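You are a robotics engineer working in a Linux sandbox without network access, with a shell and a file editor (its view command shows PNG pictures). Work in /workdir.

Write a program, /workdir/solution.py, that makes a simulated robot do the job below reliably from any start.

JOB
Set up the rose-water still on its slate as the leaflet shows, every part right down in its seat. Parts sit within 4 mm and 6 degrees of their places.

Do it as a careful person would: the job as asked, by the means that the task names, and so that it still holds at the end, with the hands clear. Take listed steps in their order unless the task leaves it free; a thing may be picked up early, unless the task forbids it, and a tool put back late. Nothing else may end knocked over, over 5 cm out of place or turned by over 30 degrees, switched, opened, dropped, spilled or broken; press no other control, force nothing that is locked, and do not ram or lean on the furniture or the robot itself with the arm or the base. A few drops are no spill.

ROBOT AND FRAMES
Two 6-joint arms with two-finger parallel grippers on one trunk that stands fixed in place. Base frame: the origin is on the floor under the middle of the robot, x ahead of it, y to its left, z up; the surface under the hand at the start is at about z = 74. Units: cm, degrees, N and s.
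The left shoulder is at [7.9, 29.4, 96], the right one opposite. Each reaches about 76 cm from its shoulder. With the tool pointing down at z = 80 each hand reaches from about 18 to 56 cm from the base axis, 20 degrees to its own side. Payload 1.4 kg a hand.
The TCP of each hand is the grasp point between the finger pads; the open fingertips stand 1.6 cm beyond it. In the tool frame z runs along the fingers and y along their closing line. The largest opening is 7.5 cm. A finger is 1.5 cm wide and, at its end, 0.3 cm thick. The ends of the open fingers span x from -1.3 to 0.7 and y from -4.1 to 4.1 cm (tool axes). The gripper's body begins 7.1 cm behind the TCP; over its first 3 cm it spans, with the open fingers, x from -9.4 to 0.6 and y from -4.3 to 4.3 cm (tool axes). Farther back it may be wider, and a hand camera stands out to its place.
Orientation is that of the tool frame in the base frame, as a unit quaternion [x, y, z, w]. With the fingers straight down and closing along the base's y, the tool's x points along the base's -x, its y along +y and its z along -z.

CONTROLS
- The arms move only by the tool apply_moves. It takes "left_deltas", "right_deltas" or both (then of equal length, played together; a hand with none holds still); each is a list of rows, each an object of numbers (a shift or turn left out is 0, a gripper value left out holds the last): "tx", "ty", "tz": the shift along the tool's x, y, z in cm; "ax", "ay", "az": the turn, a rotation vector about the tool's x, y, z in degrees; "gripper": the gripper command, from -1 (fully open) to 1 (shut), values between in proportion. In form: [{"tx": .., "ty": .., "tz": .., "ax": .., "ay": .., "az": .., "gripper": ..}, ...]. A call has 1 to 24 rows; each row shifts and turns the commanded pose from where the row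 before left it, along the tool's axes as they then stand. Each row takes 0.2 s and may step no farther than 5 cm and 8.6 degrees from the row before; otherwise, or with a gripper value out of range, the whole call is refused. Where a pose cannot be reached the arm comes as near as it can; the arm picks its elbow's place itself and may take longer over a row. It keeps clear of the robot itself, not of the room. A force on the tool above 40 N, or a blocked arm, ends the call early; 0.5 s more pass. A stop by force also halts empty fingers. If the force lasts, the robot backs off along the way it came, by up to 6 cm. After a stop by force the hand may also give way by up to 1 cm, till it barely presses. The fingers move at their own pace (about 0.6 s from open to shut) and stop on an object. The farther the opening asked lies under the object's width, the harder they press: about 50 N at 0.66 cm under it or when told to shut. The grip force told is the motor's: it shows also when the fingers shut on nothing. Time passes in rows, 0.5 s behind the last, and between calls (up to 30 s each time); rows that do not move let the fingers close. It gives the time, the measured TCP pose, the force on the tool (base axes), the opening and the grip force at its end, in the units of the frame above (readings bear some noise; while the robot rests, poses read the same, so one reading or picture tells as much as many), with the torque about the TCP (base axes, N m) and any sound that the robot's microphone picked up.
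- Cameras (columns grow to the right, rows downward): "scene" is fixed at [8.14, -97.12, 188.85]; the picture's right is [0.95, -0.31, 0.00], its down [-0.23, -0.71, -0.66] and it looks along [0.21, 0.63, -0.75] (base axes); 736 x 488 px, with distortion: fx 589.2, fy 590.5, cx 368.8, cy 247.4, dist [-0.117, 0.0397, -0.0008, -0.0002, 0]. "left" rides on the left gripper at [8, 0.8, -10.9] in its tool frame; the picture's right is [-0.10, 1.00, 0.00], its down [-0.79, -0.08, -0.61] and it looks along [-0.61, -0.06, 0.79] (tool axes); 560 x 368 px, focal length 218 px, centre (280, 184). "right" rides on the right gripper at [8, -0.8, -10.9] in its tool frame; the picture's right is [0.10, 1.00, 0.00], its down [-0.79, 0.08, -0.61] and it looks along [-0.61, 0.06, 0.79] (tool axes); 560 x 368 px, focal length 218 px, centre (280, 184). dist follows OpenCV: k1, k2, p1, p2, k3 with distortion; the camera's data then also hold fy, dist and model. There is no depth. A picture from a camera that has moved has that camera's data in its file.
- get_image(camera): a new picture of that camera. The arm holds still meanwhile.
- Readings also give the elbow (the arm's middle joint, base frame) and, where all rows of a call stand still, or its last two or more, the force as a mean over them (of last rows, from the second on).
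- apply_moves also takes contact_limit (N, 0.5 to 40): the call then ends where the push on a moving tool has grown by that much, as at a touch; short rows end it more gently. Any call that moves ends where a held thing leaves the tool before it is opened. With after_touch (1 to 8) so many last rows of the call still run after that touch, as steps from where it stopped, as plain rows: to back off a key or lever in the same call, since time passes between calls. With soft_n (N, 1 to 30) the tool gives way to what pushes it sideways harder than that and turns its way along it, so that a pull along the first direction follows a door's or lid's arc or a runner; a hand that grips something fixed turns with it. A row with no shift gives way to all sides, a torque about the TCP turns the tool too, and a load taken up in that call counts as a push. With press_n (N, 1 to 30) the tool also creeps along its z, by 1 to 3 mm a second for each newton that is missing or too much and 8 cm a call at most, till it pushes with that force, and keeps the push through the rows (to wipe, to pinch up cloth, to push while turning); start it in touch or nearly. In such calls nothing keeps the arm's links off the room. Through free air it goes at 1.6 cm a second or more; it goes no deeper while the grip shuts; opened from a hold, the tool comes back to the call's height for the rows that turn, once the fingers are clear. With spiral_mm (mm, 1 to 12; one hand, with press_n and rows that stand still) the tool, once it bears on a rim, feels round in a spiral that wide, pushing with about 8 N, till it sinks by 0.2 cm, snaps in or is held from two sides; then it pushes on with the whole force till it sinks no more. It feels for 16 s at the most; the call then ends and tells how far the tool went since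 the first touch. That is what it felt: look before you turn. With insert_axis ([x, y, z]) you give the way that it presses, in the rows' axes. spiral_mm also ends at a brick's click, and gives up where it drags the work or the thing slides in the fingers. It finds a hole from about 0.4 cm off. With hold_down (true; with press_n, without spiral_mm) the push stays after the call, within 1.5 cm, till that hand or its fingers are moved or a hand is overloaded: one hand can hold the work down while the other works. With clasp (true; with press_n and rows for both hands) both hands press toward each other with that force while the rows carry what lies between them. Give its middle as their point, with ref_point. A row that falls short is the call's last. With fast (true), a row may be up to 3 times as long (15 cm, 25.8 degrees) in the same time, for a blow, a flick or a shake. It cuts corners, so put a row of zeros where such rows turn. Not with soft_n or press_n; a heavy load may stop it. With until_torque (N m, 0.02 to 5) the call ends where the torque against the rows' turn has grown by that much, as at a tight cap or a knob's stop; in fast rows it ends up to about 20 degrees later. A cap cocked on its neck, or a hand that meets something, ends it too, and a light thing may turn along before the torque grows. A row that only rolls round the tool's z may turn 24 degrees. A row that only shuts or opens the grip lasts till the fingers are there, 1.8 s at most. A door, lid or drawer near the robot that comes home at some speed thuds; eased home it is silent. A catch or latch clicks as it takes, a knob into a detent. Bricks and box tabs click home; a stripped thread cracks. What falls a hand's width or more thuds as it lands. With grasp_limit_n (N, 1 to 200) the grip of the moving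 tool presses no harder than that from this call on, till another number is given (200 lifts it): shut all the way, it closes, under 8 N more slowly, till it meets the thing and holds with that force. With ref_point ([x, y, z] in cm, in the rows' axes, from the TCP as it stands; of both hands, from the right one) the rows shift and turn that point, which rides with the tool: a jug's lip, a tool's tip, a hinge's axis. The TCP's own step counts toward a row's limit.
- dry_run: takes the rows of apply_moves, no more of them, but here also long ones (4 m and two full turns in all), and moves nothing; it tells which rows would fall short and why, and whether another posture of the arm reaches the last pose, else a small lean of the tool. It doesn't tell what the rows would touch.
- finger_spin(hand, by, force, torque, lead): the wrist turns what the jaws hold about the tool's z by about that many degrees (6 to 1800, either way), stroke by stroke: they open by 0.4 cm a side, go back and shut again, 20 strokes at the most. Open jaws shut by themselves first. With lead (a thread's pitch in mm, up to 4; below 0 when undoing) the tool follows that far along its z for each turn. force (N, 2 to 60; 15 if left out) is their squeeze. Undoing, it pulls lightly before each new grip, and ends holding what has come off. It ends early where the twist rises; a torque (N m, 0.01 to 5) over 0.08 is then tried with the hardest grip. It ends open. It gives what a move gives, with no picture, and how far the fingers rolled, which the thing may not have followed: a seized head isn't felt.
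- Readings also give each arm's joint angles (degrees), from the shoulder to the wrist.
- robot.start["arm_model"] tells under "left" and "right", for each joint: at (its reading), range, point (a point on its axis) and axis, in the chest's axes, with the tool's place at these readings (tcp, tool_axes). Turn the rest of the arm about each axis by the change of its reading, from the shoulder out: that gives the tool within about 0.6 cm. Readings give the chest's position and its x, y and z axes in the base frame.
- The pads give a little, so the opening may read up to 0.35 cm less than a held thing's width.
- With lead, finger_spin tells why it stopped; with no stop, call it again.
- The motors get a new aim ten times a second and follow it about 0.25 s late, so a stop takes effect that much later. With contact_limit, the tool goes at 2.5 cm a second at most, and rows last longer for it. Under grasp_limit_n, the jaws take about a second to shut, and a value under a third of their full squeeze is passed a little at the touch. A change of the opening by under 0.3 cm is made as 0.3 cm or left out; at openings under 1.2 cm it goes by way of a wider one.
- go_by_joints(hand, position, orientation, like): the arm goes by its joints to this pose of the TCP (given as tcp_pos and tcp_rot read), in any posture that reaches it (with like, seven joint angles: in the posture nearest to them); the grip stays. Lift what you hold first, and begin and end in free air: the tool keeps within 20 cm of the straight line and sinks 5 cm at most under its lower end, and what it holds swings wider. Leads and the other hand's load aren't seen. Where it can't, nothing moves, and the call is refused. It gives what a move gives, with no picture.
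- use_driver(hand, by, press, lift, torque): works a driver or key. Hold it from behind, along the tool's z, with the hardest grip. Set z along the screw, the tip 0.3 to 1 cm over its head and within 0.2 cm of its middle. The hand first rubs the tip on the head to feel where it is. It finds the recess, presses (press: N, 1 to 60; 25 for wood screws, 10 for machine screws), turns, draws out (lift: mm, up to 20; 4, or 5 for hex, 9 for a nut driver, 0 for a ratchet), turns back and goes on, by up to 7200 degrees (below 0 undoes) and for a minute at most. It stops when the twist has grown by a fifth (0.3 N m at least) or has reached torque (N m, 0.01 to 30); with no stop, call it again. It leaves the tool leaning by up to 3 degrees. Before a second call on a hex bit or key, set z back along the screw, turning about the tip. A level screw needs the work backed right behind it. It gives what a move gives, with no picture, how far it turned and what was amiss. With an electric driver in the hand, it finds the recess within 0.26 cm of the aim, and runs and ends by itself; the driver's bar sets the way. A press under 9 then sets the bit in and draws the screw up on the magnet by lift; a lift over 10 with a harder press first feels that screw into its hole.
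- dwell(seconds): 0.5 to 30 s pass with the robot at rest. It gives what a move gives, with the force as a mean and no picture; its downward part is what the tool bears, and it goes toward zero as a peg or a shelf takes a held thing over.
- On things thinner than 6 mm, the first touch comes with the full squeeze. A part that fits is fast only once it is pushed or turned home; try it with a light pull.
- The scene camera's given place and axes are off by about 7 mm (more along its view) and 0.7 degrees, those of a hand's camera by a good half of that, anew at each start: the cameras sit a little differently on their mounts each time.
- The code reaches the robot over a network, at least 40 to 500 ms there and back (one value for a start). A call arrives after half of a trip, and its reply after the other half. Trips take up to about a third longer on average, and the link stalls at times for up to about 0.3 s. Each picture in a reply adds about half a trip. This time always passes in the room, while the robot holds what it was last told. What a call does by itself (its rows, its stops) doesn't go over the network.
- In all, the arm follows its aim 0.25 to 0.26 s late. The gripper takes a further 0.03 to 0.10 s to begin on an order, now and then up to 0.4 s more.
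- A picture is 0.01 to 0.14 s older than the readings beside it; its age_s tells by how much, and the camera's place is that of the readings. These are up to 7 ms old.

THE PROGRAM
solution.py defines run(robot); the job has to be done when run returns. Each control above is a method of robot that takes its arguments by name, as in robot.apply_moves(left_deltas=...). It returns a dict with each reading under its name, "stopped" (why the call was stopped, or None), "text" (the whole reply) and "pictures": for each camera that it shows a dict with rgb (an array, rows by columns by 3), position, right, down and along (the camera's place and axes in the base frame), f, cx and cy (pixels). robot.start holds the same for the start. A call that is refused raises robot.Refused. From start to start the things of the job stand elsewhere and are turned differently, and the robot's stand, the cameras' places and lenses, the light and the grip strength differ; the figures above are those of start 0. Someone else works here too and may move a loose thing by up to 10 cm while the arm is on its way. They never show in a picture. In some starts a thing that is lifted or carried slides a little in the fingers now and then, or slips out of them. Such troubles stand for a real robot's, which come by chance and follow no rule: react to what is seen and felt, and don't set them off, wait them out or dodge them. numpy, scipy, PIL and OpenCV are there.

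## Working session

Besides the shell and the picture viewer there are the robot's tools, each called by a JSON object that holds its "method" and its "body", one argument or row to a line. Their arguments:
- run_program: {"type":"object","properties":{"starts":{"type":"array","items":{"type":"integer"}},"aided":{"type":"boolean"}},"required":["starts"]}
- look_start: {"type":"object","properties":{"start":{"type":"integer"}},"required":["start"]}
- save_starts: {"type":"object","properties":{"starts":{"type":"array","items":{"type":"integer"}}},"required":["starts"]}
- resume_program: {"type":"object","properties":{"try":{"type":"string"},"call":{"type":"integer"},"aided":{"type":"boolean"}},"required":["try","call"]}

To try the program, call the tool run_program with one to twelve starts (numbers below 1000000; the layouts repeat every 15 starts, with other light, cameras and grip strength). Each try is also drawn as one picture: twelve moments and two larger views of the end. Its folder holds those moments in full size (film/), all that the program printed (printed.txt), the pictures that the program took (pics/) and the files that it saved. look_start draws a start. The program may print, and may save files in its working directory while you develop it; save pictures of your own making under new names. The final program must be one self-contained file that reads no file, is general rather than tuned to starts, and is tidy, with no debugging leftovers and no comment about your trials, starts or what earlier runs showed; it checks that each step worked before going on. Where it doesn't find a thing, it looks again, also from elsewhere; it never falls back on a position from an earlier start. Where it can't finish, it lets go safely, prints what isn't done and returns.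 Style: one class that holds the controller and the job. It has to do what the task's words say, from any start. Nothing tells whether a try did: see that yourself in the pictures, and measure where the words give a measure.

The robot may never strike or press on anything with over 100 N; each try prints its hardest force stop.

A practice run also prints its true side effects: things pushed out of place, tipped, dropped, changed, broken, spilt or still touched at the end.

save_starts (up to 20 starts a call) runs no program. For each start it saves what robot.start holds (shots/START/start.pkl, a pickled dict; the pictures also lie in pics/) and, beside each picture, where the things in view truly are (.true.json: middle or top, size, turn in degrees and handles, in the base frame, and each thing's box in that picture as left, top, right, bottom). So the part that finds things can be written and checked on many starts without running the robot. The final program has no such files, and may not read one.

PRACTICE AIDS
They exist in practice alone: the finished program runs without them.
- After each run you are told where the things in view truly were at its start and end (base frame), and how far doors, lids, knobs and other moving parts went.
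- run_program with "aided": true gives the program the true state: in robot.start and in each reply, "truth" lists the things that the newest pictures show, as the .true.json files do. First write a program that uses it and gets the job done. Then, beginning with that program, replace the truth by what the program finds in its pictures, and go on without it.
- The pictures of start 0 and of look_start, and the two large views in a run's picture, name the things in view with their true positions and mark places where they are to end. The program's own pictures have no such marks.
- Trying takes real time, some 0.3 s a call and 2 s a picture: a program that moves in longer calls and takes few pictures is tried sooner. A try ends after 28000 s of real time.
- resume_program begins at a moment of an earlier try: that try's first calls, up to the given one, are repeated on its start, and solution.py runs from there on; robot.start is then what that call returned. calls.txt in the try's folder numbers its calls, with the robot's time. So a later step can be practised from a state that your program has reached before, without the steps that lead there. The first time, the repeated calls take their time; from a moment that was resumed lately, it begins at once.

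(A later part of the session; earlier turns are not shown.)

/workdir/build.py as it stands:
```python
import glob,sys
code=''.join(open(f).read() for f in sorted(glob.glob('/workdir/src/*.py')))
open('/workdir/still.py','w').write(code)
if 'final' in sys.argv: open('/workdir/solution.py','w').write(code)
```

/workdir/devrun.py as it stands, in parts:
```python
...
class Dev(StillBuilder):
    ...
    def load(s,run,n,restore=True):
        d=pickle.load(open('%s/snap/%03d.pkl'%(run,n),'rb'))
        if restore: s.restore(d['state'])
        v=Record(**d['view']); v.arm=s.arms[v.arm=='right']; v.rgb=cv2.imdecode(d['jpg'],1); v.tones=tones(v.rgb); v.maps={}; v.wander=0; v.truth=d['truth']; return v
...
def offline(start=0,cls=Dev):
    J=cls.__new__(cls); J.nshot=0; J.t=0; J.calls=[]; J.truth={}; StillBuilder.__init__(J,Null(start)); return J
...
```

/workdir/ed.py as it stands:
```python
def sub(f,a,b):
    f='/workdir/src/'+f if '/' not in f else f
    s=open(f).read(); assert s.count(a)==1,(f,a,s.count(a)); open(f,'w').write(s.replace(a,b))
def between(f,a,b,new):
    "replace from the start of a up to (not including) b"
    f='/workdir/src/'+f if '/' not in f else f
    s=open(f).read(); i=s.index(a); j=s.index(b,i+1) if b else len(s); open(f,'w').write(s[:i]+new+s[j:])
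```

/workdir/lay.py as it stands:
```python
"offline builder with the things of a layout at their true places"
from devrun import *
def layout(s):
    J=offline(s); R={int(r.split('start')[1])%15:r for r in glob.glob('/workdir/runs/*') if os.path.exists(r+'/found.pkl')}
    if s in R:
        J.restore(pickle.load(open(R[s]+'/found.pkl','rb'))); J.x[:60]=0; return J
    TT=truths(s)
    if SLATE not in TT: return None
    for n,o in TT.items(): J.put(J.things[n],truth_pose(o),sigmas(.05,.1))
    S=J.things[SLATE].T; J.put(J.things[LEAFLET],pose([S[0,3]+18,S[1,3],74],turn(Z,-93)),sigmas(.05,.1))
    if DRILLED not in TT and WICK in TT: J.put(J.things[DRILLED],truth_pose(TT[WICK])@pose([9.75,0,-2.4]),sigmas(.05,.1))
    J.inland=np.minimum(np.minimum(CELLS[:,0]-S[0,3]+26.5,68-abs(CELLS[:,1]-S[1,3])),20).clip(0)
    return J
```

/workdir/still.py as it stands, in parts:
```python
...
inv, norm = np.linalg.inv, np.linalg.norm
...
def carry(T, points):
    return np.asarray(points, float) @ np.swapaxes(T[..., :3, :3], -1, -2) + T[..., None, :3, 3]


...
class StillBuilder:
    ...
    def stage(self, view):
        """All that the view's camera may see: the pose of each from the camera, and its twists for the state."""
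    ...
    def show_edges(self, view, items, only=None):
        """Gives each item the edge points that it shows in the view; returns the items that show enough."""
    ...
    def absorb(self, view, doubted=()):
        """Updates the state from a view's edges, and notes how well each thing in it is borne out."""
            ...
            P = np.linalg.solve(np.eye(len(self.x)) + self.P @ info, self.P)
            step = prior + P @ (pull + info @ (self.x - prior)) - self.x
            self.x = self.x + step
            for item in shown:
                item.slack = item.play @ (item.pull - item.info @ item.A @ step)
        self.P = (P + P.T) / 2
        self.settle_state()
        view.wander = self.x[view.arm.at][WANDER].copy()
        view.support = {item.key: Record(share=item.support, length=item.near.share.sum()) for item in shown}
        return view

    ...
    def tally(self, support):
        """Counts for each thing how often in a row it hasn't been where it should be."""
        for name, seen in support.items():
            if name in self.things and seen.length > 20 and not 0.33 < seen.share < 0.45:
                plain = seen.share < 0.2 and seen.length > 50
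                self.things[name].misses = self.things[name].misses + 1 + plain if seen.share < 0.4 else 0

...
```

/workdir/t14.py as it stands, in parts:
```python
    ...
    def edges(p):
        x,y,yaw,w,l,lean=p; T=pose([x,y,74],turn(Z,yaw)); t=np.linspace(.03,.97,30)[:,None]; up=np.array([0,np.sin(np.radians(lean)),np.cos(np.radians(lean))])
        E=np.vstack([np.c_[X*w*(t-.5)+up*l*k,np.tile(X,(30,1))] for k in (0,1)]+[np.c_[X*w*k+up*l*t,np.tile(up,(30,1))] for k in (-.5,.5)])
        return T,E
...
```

```bash
cd /workdir && for s in 53 68 83 98; do echo "=== $s"; awk '/DONE wick/{f=1} f' runs/032_start$s/log.txt | grep -v 'glide err\|SEARCH' | grep -v '^ look [0-9]* r  $' | awk '/INSERT steel/{exit} {print}' | cut -c1-170 | head -48; done
```

```text
=== 53
DONE wick holder off [-0.02 -0.01 -0.07] tilt 0.2
SHOVE drilled rest 14.372242994815883 [ 0.18  0.98 -0.  ] [ 73.62 -42.43  79.27] true [71.7, -32.2, 75.7]
 look 56* r 0.77/43 off [-0.02 -0.02 -0.07] tilt 0.1 true c[71.7, -32.2, 75.7] foot 74.0 tilt 0
 look 57 r 0.74/49 off [-0.02 -0.02 -0.07] tilt 0.1 true c[71.7, -32.2, 75.7] foot 74.0 tilt 0
 look 58 r 0.72/72 off [-0.02 -0.02 -0.07] tilt 0.1 true c[72.2, -30.0, 75.7] foot 74.0 tilt 0
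 look 59 r 0.74/70 off [-0.02 -0.01 -0.07] tilt 0.1 true c[72.6, -28.2, 75.7] foot 74.0 tilt 0
 shoved to [ 73.11 -27.52  74.15] true {'name': 'drilled rest', 'centre': [72.6, -28.2, 75.7], 'size': [24.5, 7.0, 3.4], 'yaw': -102.0, 'tilt': 0, 'foot_top_z': [74.0, 77
 look 60 r 0.68/38 off [-0.02 -0.01 -0.07] tilt 0.1 true c[76.1, -39.6, 75.3] foot 71.9 tilt 62
PICK steel drip cone right cost 6.3 pitch 60 put_aside t=354
 look 61 r 0.63/20  true c[76.1, -39.6, 75.3] foot 71.9 tilt 62
 look 62 r  true c[76.1, -39.6, 75.3] foot 71.9 tilt 62
  WITHDRAW width 7.5 gap 4.287766456604004
SETBACK the right hand can't reach there.
PICK steel drip cone right cost 10.0 pitch 61 put_aside t=382
 look 63 r 0.73/18  true c[76.1, -39.6, 75.3] foot 71.9 tilt 62
 look 64 r  true c[76.1, -39.6, 75.3] foot 71.9 tilt 62 dril:0.10/28
 look 65 r  true c[76.1, -39.6, 75.3] foot 71.9 tilt 62
 look 66 r  true c[76.1, -39.6, 75.3] foot 71.9 tilt 62
 look 67 r 0.69/99  true c[75.9, -39.5, 78.7] foot 75.4 tilt 63 dril:0.19/34
 width 3.81 gap 4.402726173400879
ASIDE steel drip cone 0
SET_DOWN steel drip cone [ 59.16 -31.46  74.4 ] [0.44 0.77 0.46]
 look 68 r 0.64/100  true c[59.2, -30.6, 79.2] foot 76.2 tilt 62
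 look 69 r 0.62/99  true c[59.4, -30.5, 75.2] foot 72.2 tilt 63
PICK steel drip cone right cost 2.9 pitch 20 insert t=432
 look 70 r 0.59/62  true c[59.4, -30.5, 75.2] foot 72.2 tilt 63
 look 71 r 0.58/68  true c[59.4, -30.5, 75.2] foot 72.2 tilt 63
 look 72 r 0.63/75  true c[59.4, -30.5, 75.2] foot 72.2 tilt 63
 look 73 r 0.68/72  true c[59.4, -30.6, 79.2] foot 76.2 tilt 63
 width 3.89 gap 4.0
=== 68
DONE wick holder off [ 0.01 -0.02 -0.03] tilt 0.4
SHOVE drilled rest 15.005291930676336 [ 0.18  0.98 -0.  ] [ 73.29 -42.48  79.1 ] true [71.7, -32.2, 75.7]
 look 55 r 0.72/38 off [ 0.01 -0.02 -0.03] tilt 0.4 true c[71.7, -32.2, 75.7] foot 74.0 tilt 0
 look 56 r 0.73/58 off [ 0.01 -0.02 -0.03] tilt 0.4 true c[71.7, -32.2, 75.7] foot 74.0 tilt 0
 look 57 r 0.74/71 off [ 0.01 -0.02 -0.03] tilt 0.4 true c[72.1, -30.1, 75.7] foot 74.0 tilt 0
 look 58 r 0.72/72 off [ 0.01 -0.02 -0.03] tilt 0.4 true c[72.6, -28.0, 75.7] foot 74.0 tilt 0
 shoved to [ 73.07 -27.58  74.03] true {'name': 'drilled rest', 'centre': [72.6, -28.0, 75.7], 'size': [24.5, 7.0, 3.4], 'yaw': -100.0, 'tilt': 0, 'foot_top_z': [74.0, 77
 look 59 r 0.64/33 off [ 0.01 -0.02 -0.03] tilt 0.4 true c[76.1, -39.6, 75.3] foot 71.9 tilt 62 dril:0.03/43
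PICK steel drip cone right cost 8.2 pitch 58 put_aside t=404
 look 60 r 0.62/20  true c[76.1, -39.6, 75.3] foot 71.9 tilt 62
 look 61 r  true c[76.1, -39.6, 75.3] foot 71.9 tilt 62 dril:0.07/29
  WITHDRAW width 7.2 gap 4.176209449768066
SETBACK the right hand can't reach there.
PICK steel drip cone right cost 7.7 pitch 60 put_aside t=435
 look 62 r 0.61/19  true c[76.1, -39.6, 75.3] foot 71.9 tilt 62
 look 63 r  true c[76.1, -39.6, 75.3] foot 71.9 tilt 62
 look 64 r  true c[76.1, -39.6, 75.3] foot 71.9 tilt 62
 look 65 r  true c[76.1, -39.6, 75.3] foot 71.9 tilt 62
  WITHDRAW width 0.0 gap 4.135385036468506
SETBACK the fingers missed the steel drip cone.
LOSE steel drip cone [ 76.12 -38.34  74.31] [76.1, -39.6, 75.3]
FOUND steel drip cone [ 77.08 -38.23  75.1 ] 62 0.52 true [76.1, -38.5, 75.2] 63
SETBACK no grip suits the steel drip cone as it seems to lie.
LOSE steel drip cone [ 75.45 -37.83  74.23] [76.1, -38.5, 75.2]
FOUND steel drip cone [ 76.96 -38.26  75.15] 62 0.53 true [76.1, -38.5, 75.2] 63
SETBACK no grip suits the steel drip cone as it seems to lie.
LOSE steel drip cone [ 75.32 -37.88  74.28] [76.1, -38.5, 75.2]
FOUND steel drip cone [ 76.95 -38.25  75.17] 62 0.52 true [76.1, -38.5, 75.2] 63
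PICK steel drip cone right cost 25.7 pitch 60 put_aside t=648
 look 78 r 0.77/30  true c[76.1, -38.5, 75.2] foot 72.2 tilt 63
 look 79 r  true c[76.1, -38.5, 75.2] foot 72.2 tilt 63 dril:0.03/29
  WITHDRAW width 7.13 gap 4.082100868225098
SETBACK the right hand can't reach there.
GIVEUP Traceback (most recent call last):
  File "/workdir/devjob.py", line 30, in move
    try: super().move(th,early)
         ~~~~~~~~~~~~^^^^^^^^^^
  File "/workdir/still.py", line 2156, in move
    raise Setback(f'the {thing.name} could not be {"found" if thing.T is None else "seated"}')
still.Setback: the steel drip cone could not be seated

=== 83
DONE wick holder off [-0.01  0.03 -0.06] tilt 0.5
SHOVE drilled rest 11.886909004269887 [ 0.18  0.98 -0.  ] [ 72.9 -41.9  78.1] true [71.7, -32.2, 75.7]
 look 64 r 0.65/53 off [-0.01  0.03 -0.06] tilt 0.5 true c[71.7, -32.2, 75.7] foot 74.0 tilt 0
 look 65 r 0.74/81 off [-0.01  0.03 -0.06] tilt 0.5 true c[71.7, -32.2, 75.7] foot 74.0 tilt 0
 look 66 r 0.77/84 off [-0.01  0.03 -0.06] tilt 0.5 true c[72.1, -30.2, 75.7] foot 74.0 tilt 0
 look 67 r 0.77/82 off [-0.01  0.03 -0.06] tilt 0.5 true c[72.5, -28.2, 75.7] foot 74.0 tilt 0
 shoved to [ 72.77 -27.71  73.99] true {'name': 'drilled rest', 'centre': [72.5, -28.2, 75.7], 'size': [24.5, 7.0, 3.4], 'yaw': -100.0, 'tilt': 0, 'foot_top_z': [74.0, 77
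 look 68 r 0.67/31 off [-0.01  0.03 -0.06] tilt 0.5 true c[76.1, -39.6, 75.3] foot 71.9 tilt 62
PICK steel drip cone right cost 6.6 pitch 60 put_aside t=362
 look 69 r 0.75/20  true c[76.1, -39.6, 75.3] foot 71.9 tilt 62
 look 70 r 0.74/18  true c[76.1, -39.6, 75.3] foot 71.9 tilt 62
 look 71 r  true c[76.1, -39.6, 75.3] foot 71.9 tilt 62 dril:0.03/26
 look 72 r  true c[76.1, -39.6, 75.3] foot 71.9 tilt 62 dril:0.03/26
  WITHDRAW width 6.89 gap 3.9484846591949463
SETBACK the drilled rest isn't where it was.
LOSE drilled rest [ 72.9  -27.94  73.96] [72.5, -28.2, 75.7]
FOUND drilled rest [ 72.97 -27.99  75.68] 0 0.69 true [72.5, -28.2, 75.7] 0
PICK steel drip cone right cost 6.2 pitch 60 put_aside t=419
 look 74 r 0.75/17  true c[76.1, -39.6, 75.3] foot 71.9 tilt 62
 look 75 r  true c[76.1, -39.6, 75.3] foot 71.9 tilt 62
 look 76 r  true c[76.1, -39.6, 75.3] foot 71.9 tilt 62 dril:0.03/28
 look 77 r 0.71/89  true c[75.9, -39.5, 78.5] foot 75.2 tilt 63 dril:0.14/51
 width 3.81 gap 3.9804165363311768
ASIDE steel drip cone 0
SET_DOWN steel drip cone [ 59.16 -31.46  74.4 ] [0.44 0.77 0.46]
 look 78 r 0.70/89  true c[60.0, -30.2, 81.1] foot 78.0 tilt 61
 look 79 r 0.03/104 0.00/93 0.00/73  true c[56.5, -31.1, 75.3] foot 72.4 tilt 62 cone:0.03/104 cone:0.00/93 cone:0.00/73
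SETBACK the steel drip cone isn't where it was.
LOSE steel drip cone [ 59.59 -31.58  74.4 ] [56.5, -31.1, 75.3]
FOUND steel drip cone [ 56.99 -31.02  75.31] 62 0.63 true [56.5, -31.1, 75.3] 62
PICK steel drip cone right cost 4.1 pitch 17 insert t=510
 look 83 r 0.69/59  true c[56.5, -31.1, 75.3] foot 72.4 tilt 62
 look 84 r 0.65/66  true c[56.5, -31.1, 75.3] foot 72.4 tilt 62
 look 85 r 0.63/76  true c[56.5, -31.1, 75.3] foot 72.4 tilt 62
 look 86 r 0.70/74  true c[56.5, -31.1, 79.2] foot 76.1 tilt 63
 width 3.85 gap 4.0
=== 98
DONE wick holder off [-0.01  0.04 -0.04] tilt 0.3
SHOVE drilled rest 14.531551207694164 [ 0.18  0.98 -0.  ] [ 73.28 -41.76  77.48] true [71.6, -32.2, 75.7]
 look 64 r 0.63/53 off [-0.01  0.04 -0.04] tilt 0.3 true c[71.6, -32.2, 75.7] foot 74.0 tilt 0
 look 65 r 0.72/72 off [-0.01  0.04 -0.04] tilt 0.3 true c[71.6, -32.2, 75.7] foot 74.0 tilt 0
 look 66 r 0.78/78 off [-0.01  0.04 -0.04] tilt 0.3 true c[72.1, -30.1, 75.7] foot 74.0 tilt 0
 look 67 r 0.78/77 off [-0.01  0.04 -0.04] tilt 0.3 true c[72.5, -28.4, 75.7] foot 74.0 tilt 0
 shoved to [ 72.98 -27.77  74.07] true {'name': 'drilled rest', 'centre': [72.5, -28.4, 75.7], 'size': [24.5, 7.0, 3.4], 'yaw': -100.0, 'tilt': 0, 'foot_top_z': [74.0, 77
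 look 68 r 0.63/31 off [-0.01  0.04 -0.04] tilt 0.3 true c[76.1, -39.6, 75.3] foot 71.9 tilt 62
PICK steel drip cone right cost 6.8 pitch 57 set_down t=484
 look 69 r 0.71/21  true c[76.1, -39.6, 75.3] foot 71.9 tilt 62
 look 70 r 0.72/15  true c[76.1, -39.6, 75.3] foot 71.9 tilt 62
  WITHDRAW width 6.98 gap 4.0
SETBACK the right hand can't reach there.
PICK steel drip cone right cost 5.5 pitch 60 put_aside t=508
 look 71 r 0.66/18  true c[76.1, -39.6, 75.3] foot 71.9 tilt 62
 look 72 r 0.64/17  true c[76.1, -39.6, 75.3] foot 71.9 tilt 62
 look 73 r  true c[76.1, -39.6, 75.3] foot 71.9 tilt 62 dril:0.04/25
 look 74 r  true c[76.1, -39.6, 75.3] foot 71.9 tilt 62 dril:0.03/24
  WITHDRAW width 6.98 gap 4.132986545562744
SETBACK the drilled rest isn't where it was.
LOSE drilled rest [ 73.14 -28.08  74.08] [72.5, -28.4, 75.7]
FOUND drilled rest [ 73.29 -28.1   75.78] 0 0.69 true [72.5, -28.4, 75.7] 0
PICK steel drip cone right cost 7.0 pitch 60 put_aside t=562
 look 76 r 0.64/18  true c[76.1, -39.6, 75.3] foot 71.9 tilt 62
 look 77 r  true c[76.1, -39.6, 75.3] foot 71.9 tilt 62
 look 78 r  true c[76.1, -39.6, 75.3] foot 71.9 tilt 62 dril:0.02/25
 look 79 r  true c[76.1, -39.6, 75.3] foot 71.9 tilt 62 dril:0.03/24
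  WITHDRAW width 7.16 gap 4.202056884765625
SETBACK the drilled rest isn't where it was.
LOSE drilled rest [ 73.29 -28.15  74.07] [72.5, -28.4, 75.7]
FOUND drilled rest [ 73.36 -27.84  75.81] 0 0.70 true [72.6, -28.2, 75.7] 0
PICK steel drip cone right cost 8.5 pitch 59 put_aside t=621
 look 81 r 0.61/17  true c[76.1, -39.6, 75.3] foot 71.9 tilt 62
 look 82 r  true c[76.1, -39.6, 75.3] foot 71.9 tilt 62
 look 83 r  true c[76.1, -39.6, 75.3] foot 71.9 tilt 62 dril:0.03/26
 look 84 r  true c[76.1, -39.6, 75.3] foot 71.9 tilt 62 dril:0.02/25
  WITHDRAW width 7.09 gap 4.08195686340332
SETBACK the drilled rest isn't where it was.
LOSE drilled rest [ 73.35 -27.76  74.1 ] [72.6, -28.2, 75.7]
FOUND drilled rest [ 73.54 -27.24  75.87] 0 0.69 true [72.8, -27.6, 75.7] 0
PICK steel drip cone right cost 5.5 pitch 61 put_aside t=680
 look 86 r 0.55/17  true c[76.1, -39.6, 75.3] foot 71.9 tilt 62
 look 87 r 0.61/15  true c[76.1, -39.6, 75.3] foot 71.9 tilt 62
 look 88 r  true c[76.1, -39.6, 75.3] foot 71.9 tilt 62 dril:0.04/25
 look 89 r  true c[76.1, -39.6, 75.3] foot 71.9 tilt 62 dril:0.03/25
  WITHDRAW width 7.09 gap 4.074294567108154
SETBACK the drilled rest isn't where it was.
LOSE drilled rest [ 73.61 -27.27  74.14] [72.8, -27.6, 75.7]
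```

```bash
cd /workdir && cat src/d_image.py; cat > t49.py <<'E'
from lay import *
J=offline(8); arm=J.arms[1]
for r,n in (('032_start98',73),('032_start98',74),('032_start68',59),('032_start53',67),('032_start83',77)):
    v=J.load('runs/'+r,n); J.absorb(v); it=J.stage(v); sh=J.show_edges(v,it,DRILLED)
    if sh: d=norm(carry(sh[0].T,sh[0].edges[:,:3]),axis=1); print(r,n,v.support[DRILLED],np.percentile(d,[0,25,50,75,100]))
E
python3 t49.py
```

```text
# ------------------------------------------------------------------------------------------------- pictures

def project(view, points):
    return points[..., :2] / np.maximum(points[..., 2:], 1e-3) * view.f + view.middle


def in_frame(view, points):
    pixels = project(view, points)
    return (points[..., 2] > 3) & (pixels > 3).all(-1) & (pixels < view.size - 4).all(-1)


def lookup(image, pixels, *layer):
    """The values at the nearest pixels of an image, or of the given layers of a stack."""
    column, row = (np.clip(pixels[..., i] + 0.5, 0, image.shape[-1 - i] - 1).astype(int) for i in (0, 1))
    return image[(*layer, row, column)]


def sample(image, pixels):
    flat = pixels.reshape(-1, 2).astype(np.float32)
    padded = np.resize(flat, (len(flat) // 4096 + 1, 4096, 2))
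    values = cv2.remap(image, padded, None, cv2.INTER_CUBIC, borderMode=cv2.BORDER_REPLICATE)
    return values.reshape(-1, 3)[:len(flat)].reshape(pixels.shape[:-1] + (3,))


def tones(rgb):
    """Brightness and two colour differences, scaled so that their edges compare."""
    r, g, b = np.moveaxis(cv2.GaussianBlur(rgb.astype(np.float32), (0, 0), 0.5), 2, 0)
    return np.dstack([0.3 * r + 0.55 * g + 0.15 * b, 1.2 * (r - g), 0.9 * (g - b)])


def edge_normals(view, T, edges):
    """Where a body's edge points fall in the picture, and the normals there; T is its pose from the camera."""
    pixels = project(view, carry(T, edges[:, :3]))
    return pixels, unit(project(view, carry(T, edges[:, :3] + 0.01 * edges[:, 3:])) - pixels)[:, ::-1] * [1, -1]


def edge_peaks(image, pixels, normals, reach=4):
    """For each pixel the offsets along its normal at which the picture has an edge, and their weights."""
    t = np.arange(-reach - 1, reach + 1.1, 0.5)
    tangents = normals[:, ::-1] * [1, -1]
    lines = pixels[:, None] + t[:, None] * normals[:, None]
    left, mid, right = (sample(image, lines + s * tangents[:, None]) for s in (-0.8, 0, 0.8))
    profile = (left + mid + right) / 3
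    slope = norm(profile[:, 2:] - profile[:, :-2], axis=2)
    across = 1.6 * norm(right - left, axis=2)[:, 2:-2]
    before, here, after = slope[:, :-2], slope[:, 1:-1], slope[:, 2:]
    floor = 2.5 + 0.04 * np.maximum(profile[:, 2:-2, 0], 0)
    peak = (here > before) & (here >= after) & (here > 0.4 * maximum_filter1d(here, 11, axis=1))
    weight = peak * here ** 2 / (here ** 2 + floor ** 2 + across ** 2) * np.sqrt(here / (here + 4 * floor))
    offset = t[2:-2] + 0.25 * np.clip((after - before) / np.maximum(2 * here - before - after, 1e-6), -1, 1)
    best = np.argsort(-weight, axis=1)[:, :4]
    return np.take_along_axis(offset, best, 1), np.take_along_axis(weight, best, 1)


def edge_maps(view, blur):
    """How clearly each pixel lies on an edge of each of eight directions."""
    if not view.maps:
        gx, gy = cv2.Sobel(view.tones, -1, 1, 0) / 8, cv2.Sobel(view.tones, -1, 0, 1) / 8
        xx, xy, yy = (gx * gx).sum(2), (gx * gy).sum(2), (gy * gy).sum(2)
        floor = (3 + 0.05 * view.tones[..., 0]) ** 2
        along = [xx * np.cos(a) ** 2 + xy * np.sin(2 * a) + yy * np.sin(a) ** 2 for a in np.arange(8) * np.pi / 8]
        view.maps[0] = np.array([a / (a + floor + 6 * (xx + yy - a)) for a in along], np.float16)
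    if blur not in view.maps:
        side = 2 * int(4 * blur + 3) + 1
        view.maps[blur] = np.array([cv2.GaussianBlur(m, (0, 0), blur) - cv2.blur(m, (side, side))
                                    for m in view.maps[0].astype(np.float32)], np.float16)
    return view.maps[blur]


def crowding(pixels):
    """Weights that make each stretch of edge count alike, however many points fall on it."""
    return 1 / cKDTree(pixels).query_ball_point(pixels, 2.5, return_length=True)


def pixel_slopes(view, T, points, normals):
    """How far each edge point moves along its normal for each twist of its body."""
    seen = carry(T, points)
    pull = np.c_[normals, -(normals * seen[:, :2]).sum(1) / seen[:, 2]] * view.f / seen[:, 2:] @ T[:3, :3]
    return np.c_[pull, np.cross(points, pull)]


def trace(view, T, edges):
    """The picture's edges near those of a body at the pose T from the camera."""
    pixels, normals = edge_normals(view, T, edges)
    offsets, weights = edge_peaks(view.tones, pixels, normals)
    return Record(points=edges[:, :3], pixels=pixels, normals=normals, offsets=offsets, weights=weights,
                  share=crowding(pixels))


def edge_errors(view, T, near, blur):
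    """For the traced points of a body at T: how far the picture bears each out, its error and its slopes."""
    shift = ((project(view, carry(T, near.points)) - near.pixels) * near.normals).sum(1)
    weights = near.weights * np.exp(-0.5 * ((near.offsets - shift[:, None]) / blur) ** 2)
    total = weights.sum(1)
    error = (weights * near.offsets).sum(1) / np.maximum(total, 1e-9) - shift
    return near.share * total / (total + 0.15), error, pixel_slopes(view, T, near.points, near.normals)


def scan_edges(sights, covariance, rng, tries):
    """The twist, within a covariance, that roughly lays a body's edges best on those of some pictures."""
    probes = []
    for view, T, edges in sights:
        pixels, normals = edge_normals(view, T, edges)
        weights = crowding(pixels)
        some = rng.random(len(edges)) < weights * 420 / len(sights) / weights.sum()
        heading = np.round(np.arctan2(normals[some, 1], normals[some, 0]) * 8 / np.pi).astype(int) % 8
        probes.append((view, T, edges[some, :3], heading))
    root = np.linalg.cholesky(covariance)
    best, draws = np.zeros((1, 6)), rng.normal(size=(tries, 6))
    for blur in (3.5, 3.5, 2, 2, 2, 1, 1, 1):
        draws = np.vstack([best, draws])
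        moves = twist(draws @ root.T)
        score = np.hstack([lookup(edge_maps(view, blur), project(view, carry(T @ moves, points)), heading)
                           for view, T, points, heading in probes]).mean(1, dtype=np.float32)
        best = draws[np.argsort(0.002 / blur * (draws ** 2).sum(1) - score)[:30]]
        scatter = np.linalg.cholesky(np.cov(best.T) + 1e-4 * np.eye(6))
        draws = best[rng.integers(len(best), size=tries // 3)] + 0.6 * rng.normal(size=(tries // 3, 6)) @ scatter.T
    return root @ best[:4].mean(0)


def polish(sights, covariance, move):
    """The best fit of a body's edges close to a twist: the twist, the length borne out and the whole length."""
    traces = [trace(view, T @ twist(move), edges) for view, T, edges in sights]
    for blur in (1.5, 1.5, 1.2, 1, 0.8, 0.7):
        weight, error, J = map(np.concatenate, zip(*[edge_errors(view, T @ twist(move), near, blur)
                                                     for (view, T, _), near in zip(sights, traces)]))
        move = np.linalg.solve(inv(covariance) + J.T * weight @ J, J.T * weight @ (error + J @ move))
    return Record(move=move, merit=weight.sum() - move @ np.linalg.solve(covariance, move),
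                  length=sum(near.share.sum() for near in traces))


def match_edges(sights, covariance, rng, tries=2500, scans=4):
    """The likeliest twist of a body for some pictures: the best fit close by, or a clearly better one farther off.

    Each sight is a view, the body's pose from its camera, and the edge points that show there.
    """
    covariance = covariance + 1e-9 * np.eye(6)
    best = polish(sights, covariance, np.zeros(6))
    for _ in range(scans):
        found = polish(sights, covariance, scan_edges(sights, covariance, rng, tries))
        best = max(best, found, key=lambda fit: fit.merit)
        if best.merit > 0.56 * best.length:
            break
    return best.move


# Each paint's range of brightness, redness and blueness, as logarithms against the table's colour.
PAINTS = {'slate': (-1.3, -.55, -.18, 0, .15, .42), 'brass': (-1.3, .1, 0, .36, -1.3, -.25),
          'black': (-2.6, -1, -.12, .12, -.2, .35), 'copper': (-2, -.2, .3, 1.4, -.9, .05),
          'wood': (-1.3, -.4, .1, .27, -.3, .02), 'steel': (-1.1, .25, -.15, -.02, .12, .4),
          'glass': (-.55, -.05, -.22, -.07, .17, .35), 'white': (-.1, .4, -.15, -.05, .22, .42),
          'table': (-.45, .2, -.04, .05, -.1, .1)}
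CELL, FIELD_CORNER, FIELD_SIZE = 0.5, np.array([22.0, -80]), (148, 320)
CELLS = np.c_[FIELD_CORNER + CELL * grid(*map(np.arange, FIELD_SIZE)), np.full(np.prod(FIELD_SIZE), TABLE)]


def tint(rgb, table):
    r, g, b = np.moveaxis(np.log((cv2.GaussianBlur(rgb.astype(np.float32), (0, 0), 0.6) + 8) / (table + 8)), 2, 0)
    return np.dstack([g, r - g, b - g]).astype(np.float32)


def paint_share(view, paint):
    """How well each pixel fits a paint."""
    low, high = np.array(PAINTS[paint], np.float32).reshape(3, 2).T
    off = (view.tint - np.clip(view.tint, low, high)) / np.float32([0.15, 0.04, 0.07])
    return np.exp(-0.5 * (off ** 2).sum(-1))


def cell_pixels(view, level):
    """The homography from a level of cells to a view's pixels."""
    camera = np.array([[view.f, 0, view.middle[0]], [0, view.f, view.middle[1]], Z]) @ inv(view.T)[:3]
    return camera @ [[0, CELL, FIELD_CORNER[0]], [CELL, 0, FIELD_CORNER[1]], [0, 0, TABLE + level * CELL], Z]


def paint_volume(views, paints, levels):
    """For cells over the table, by level, how far the views agree that something with these paints is there."""
    total = np.zeros((levels, *FIELD_SIZE, 2), np.float32)
    for view in views:
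        share = np.max([paint_share(view, paint) for paint in paints], axis=0)
        trust = view.open * (1 - share * view.explained) + (1 - view.open) * share * (1 - view.explained)
        layer = np.dstack([trust * (share - 0.3), trust]).astype(np.float32)
        seen = carry(inv(view.T), CELLS)
        weight = ((seen[:, 2] > 3) * 45 / np.maximum(norm(seen, axis=1), 30)).reshape(*FIELD_SIZE, 1).astype(np.float32)
        for k in range(levels):
            total[k] += weight * cv2.warpPerspective(layer, cell_pixels(view, k), FIELD_SIZE[::-1],
                                                     flags=cv2.INTER_LINEAR | cv2.WARP_INVERSE_MAP)
    return total[..., 0] / (total[..., 1] + 0.4)


def table_top(views):
    """How far each cell lies inside the rim of the table that the views show."""
    bare = cv2.erode(np.uint8(paint_volume(views, ['table'], 1)[0] > 0.2), np.ones((3, 3)))
    labels = cv2.connectedComponents(bare)[1]
    largest = np.argwhere(labels == np.bincount(labels.ravel())[1:].argmax() + 1)[:, ::-1]
    top = cv2.fillConvexPoly(np.zeros(FIELD_SIZE, np.uint8), cv2.convexHull(largest.astype(np.int32)), 1)
    return cv2.distanceTransform(np.pad(top, 1), cv2.DIST_L2, 5)[1:-1, 1:-1].ravel() * CELL


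def paint_fit(volume, body, T):
    """For each cell, how well the body at the pose T over that cell fills a volume and leaves its surround free."""
    skin = body.skin[carry(T, body.skin[:, :3])[:, 2] < (len(volume) - 1) * CELL]
    skin = skin[(np.arange(60) * 0.618 % 1 * len(skin)).astype(int)]
    inside, halo, foot = (carry(T, skin[:, :3] + out * skin[:, 3:]) for out in (-0.1, 1.2, 2.5))
    halo = np.vstack([halo, foot * [1, 1, 0]])
    halo = halo[(body.distance(carry(inv(T), halo)) > 0.9) & (halo[:, 2] > -0.5)]
    fit, padded = 0, np.pad(volume, ((0, 0), (50, 50), (50, 50)))
    for points, weight in ((inside, 1), (halo, -0.75)):
        for i, j, k in np.round(points / CELL).astype(int) + [50, 50, 0]:
            level = padded[np.clip(k, 0, len(volume) - 1)]
            fit = fit + level[i:i + FIELD_SIZE[0], j:j + FIELD_SIZE[1]] * np.float32(weight / len(points))
    return fit


def tumble_fit(volume, body, seeds, rng):
    """Poses through some seed points, turned any way, at which a body fills a volume well, and how well."""
    skin = body.skin[(np.arange(50) * 0.618 % 1 * len(body.skin)).astype(int)]
    inside, halo = skin[:, :3] - 0.1 * skin[:, 3:], skin[:, :3] + 1.2 * skin[:, 3:]
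    points = np.vstack([inside, halo[body.distance(halo) > 0.9]])

    def merit(T):
        cells = np.round((carry(T, points) - CELLS[0]) / CELL).astype(int)
        i, j, k = np.moveaxis(np.clip(cells, 0, [FIELD_SIZE[0] - 1, FIELD_SIZE[1] - 1, len(volume) - 1]), -1, 0)
        values = volume[k, i, j]
        return values[:, :50].mean(1) - 0.75 * values[:, 50:].mean(1) - (cells[:, :50, 2] < 0).mean(1)

    R = Rotation.from_quat(rng.normal(size=(20000, 4))).as_matrix()
    T = pose(rng.choice(seeds, len(R)), R) @ pose(-rng.choice(inside, len(R)))
    T = T[np.argsort(-merit(T))[:400]]
    for size in np.linspace(1, 0.15, 50):
        trial = T @ twist(size * rng.normal(size=(len(T), 6)) * np.repeat([0.5, 0.5 / body.radius], 3), body.centre)
        T = np.where((merit(trial) > merit(T))[:, None, None], trial, T)
    return T, merit(T)


032_start98 73 namespace(share=np.float64(0.04270588678602812), length=np.float64(25.0)) [3.51 4.8  5.95 6.62 7.08]
032_start98 74 namespace(share=np.float64(0.03210233403422036), length=np.float64(24.0)) [3.43 4.82 6.07 6.56 7.04]
032_start68 59 namespace(share=np.float64(0.050241692207751015), length=np.float64(42.0)) [10.01 12.18 13.71 14.8  15.97]
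032_start53 67 namespace(share=np.float64(0.18886026852647664), length=np.float64(34.0)) [ 4.62  7.08  9.89 10.26 11.08]
032_start83 77 namespace(share=np.float64(0.1421044074395993), length=np.float64(51.0)) [ 4.51  7.85  9.77 11.43 12.47]
```

```bash
cd /workdir && python3 - <<'E'
from ed import *
sub('g_see.py',"""        view.support = {item.key: Record(share=item.support, length=item.near.share.sum()) for item in shown}
""","""        view.support = {item.key: Record(share=item.support, length=item.near.share.sum(),
                                         far=np.median(norm(carry(item.T, item.edges[:, :3]), axis=1)))
                        for item in shown}
""")
sub('g_see.py',"if name in self.things and seen.length > 20 and not 0.33","if name in self.things and seen.length > 20 and seen.far > 8 and not 0.33")
E
python3 build.py; awk 'length>120{print FILENAME":"FNR": "length}' src/*.py | wc -l;  awk 'length>120{print FILENAME":"FNR": "$0}' src/*.py; python3 -m pyflakes still.py 2>&1 | head
```

```text
23
src/e_grips.py:23:            BOILER: (180, np.arange(0, 180, 15)), TRIPOD: (120, np.arange(0, 120, 10)), COIL: (90, np.arange(0, 360, 45))}
src/e_grips.py:33:     """Pads so far apart on a frame's z (or at a height on the part's axis) or aside of it, with the hand either way round.
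src/f_class.py:26:         self.things = {name: Record(name=name, body=body, T=None, holder=None, misses=0, at=slice(60 + 6 * i, 66 + 6 * i))
src/g_see.py:16:         view.T, A_camera = self.linked(hands[view.arm.name], view.arm.mount, slice(view.arm.at.stop - 6, view.arm.at.stop))
src/g_see.py:40:             live = np.flatnonzero(~out & (norm(points * along[:, None] / far - centre, axis=1) < item.body.radius + 0.2))
src/h_find.py:56:             [shift, shift, 0.15], [0.7, 0.7, 1 if abs(T[2, 2]) > 0.99 and thing.name not in UNROUND else swing])) @ frame.T
src/h_find.py:145:             offers = best(list(self.offers(thing, self.guesses(thing, views, allowed.reshape(FIELD_SIZE), fallen), views)))
src/h_find.py:195:         for view in sorted(views, key=lambda view: -sum(s.length for key, s in view.support.items() if key in self.things)):
src/h_find.py:232:         return [thing for name, thing in self.things.items() if thing.T is None and (name in STEPS or name in self.lost)]
src/i_plan.py:16:         return {name: t.T for name, t in self.things.items() if t.T is not None and not t.holder and name not in without}
src/i_plan.py:21:         d = np.minimum(np.where(flat[:, 0] > 25, flat[:, 2] - table, box_distance(flat, [25, -99, 0], [200, 99, table])),
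src/i_plan.py:57:         """The cost of the hand at the poses T with these openings; more than its fingers brushing a thing is a clash."""
src/i_plan.py:76:             (8.6, 0, -11.7, 1.6), (0, 4, -8.5, 1.6), (0.6, half, 1.55, 0), (0, half, 1.55, 0), (0.7, half + 2.5, -6, 0))], 0)
src/i_plan.py:133:             return self.things[base].T if base == SLATE or base in self.seated and not ideal else self.seat_pose(base, ideal)
src/i_plan.py:157:         return [Record(T=pose(cells[i]) @ spin(23 * k + a) @ s.T, cost=2.5 + costs[i] + s.cost, rest=s.rest, steady=s.steady)
src/i_plan.py:220:                 sides.append(Record(arm=arm, grip=grips.T[some], gap=grips.gap[some[1]], way=ways[some], size=hand[:, 3],
src/i_plan.py:242:             q = self.joints_for(moves.arm, moves.target @ moves.grip @ pose(-np.linspace(0, APPROACH + 1, 4)[:, None] * Z))
src/i_plan.py:243:             if np.isinf(strain(q).sum()) or self.gaps(moves.arm, q, opening(moves.gap), world, others=others)[0].min() < 1.5:
src/i_plan.py:275:                                  rise=self.rise(thing), finish=self.put_aside) for i in np.flatnonzero(np.isfinite(cost))]
src/i_plan.py:296:                 plans += [Record(arm=arm, cost=pinch.cost + cost[i], T=T[i], way=along) for i in np.flatnonzero(cost < 18)]
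src/i_plan.py:324:                 costs = np.array([[c if (i, j) in tried else 4 * c for j, c in enumerate(row)] for i, row in enumerate(costs)])
src/j_move.py:30:         rows = [dict(zip(('tx', 'ty', 'tz', 'ax', 'ay', 'az'), np.r_[s[:3], np.degrees(s[3:])].tolist())) for s in steps]
src/k_job.py:100:         self.watch(helper, self.seat_pose(thing.name)[:3, 3] + step.mouths[0] * Z, [hand(0), hand(step.mouths[0] + 1.7)])
python3.13: No module named pyflakes
```

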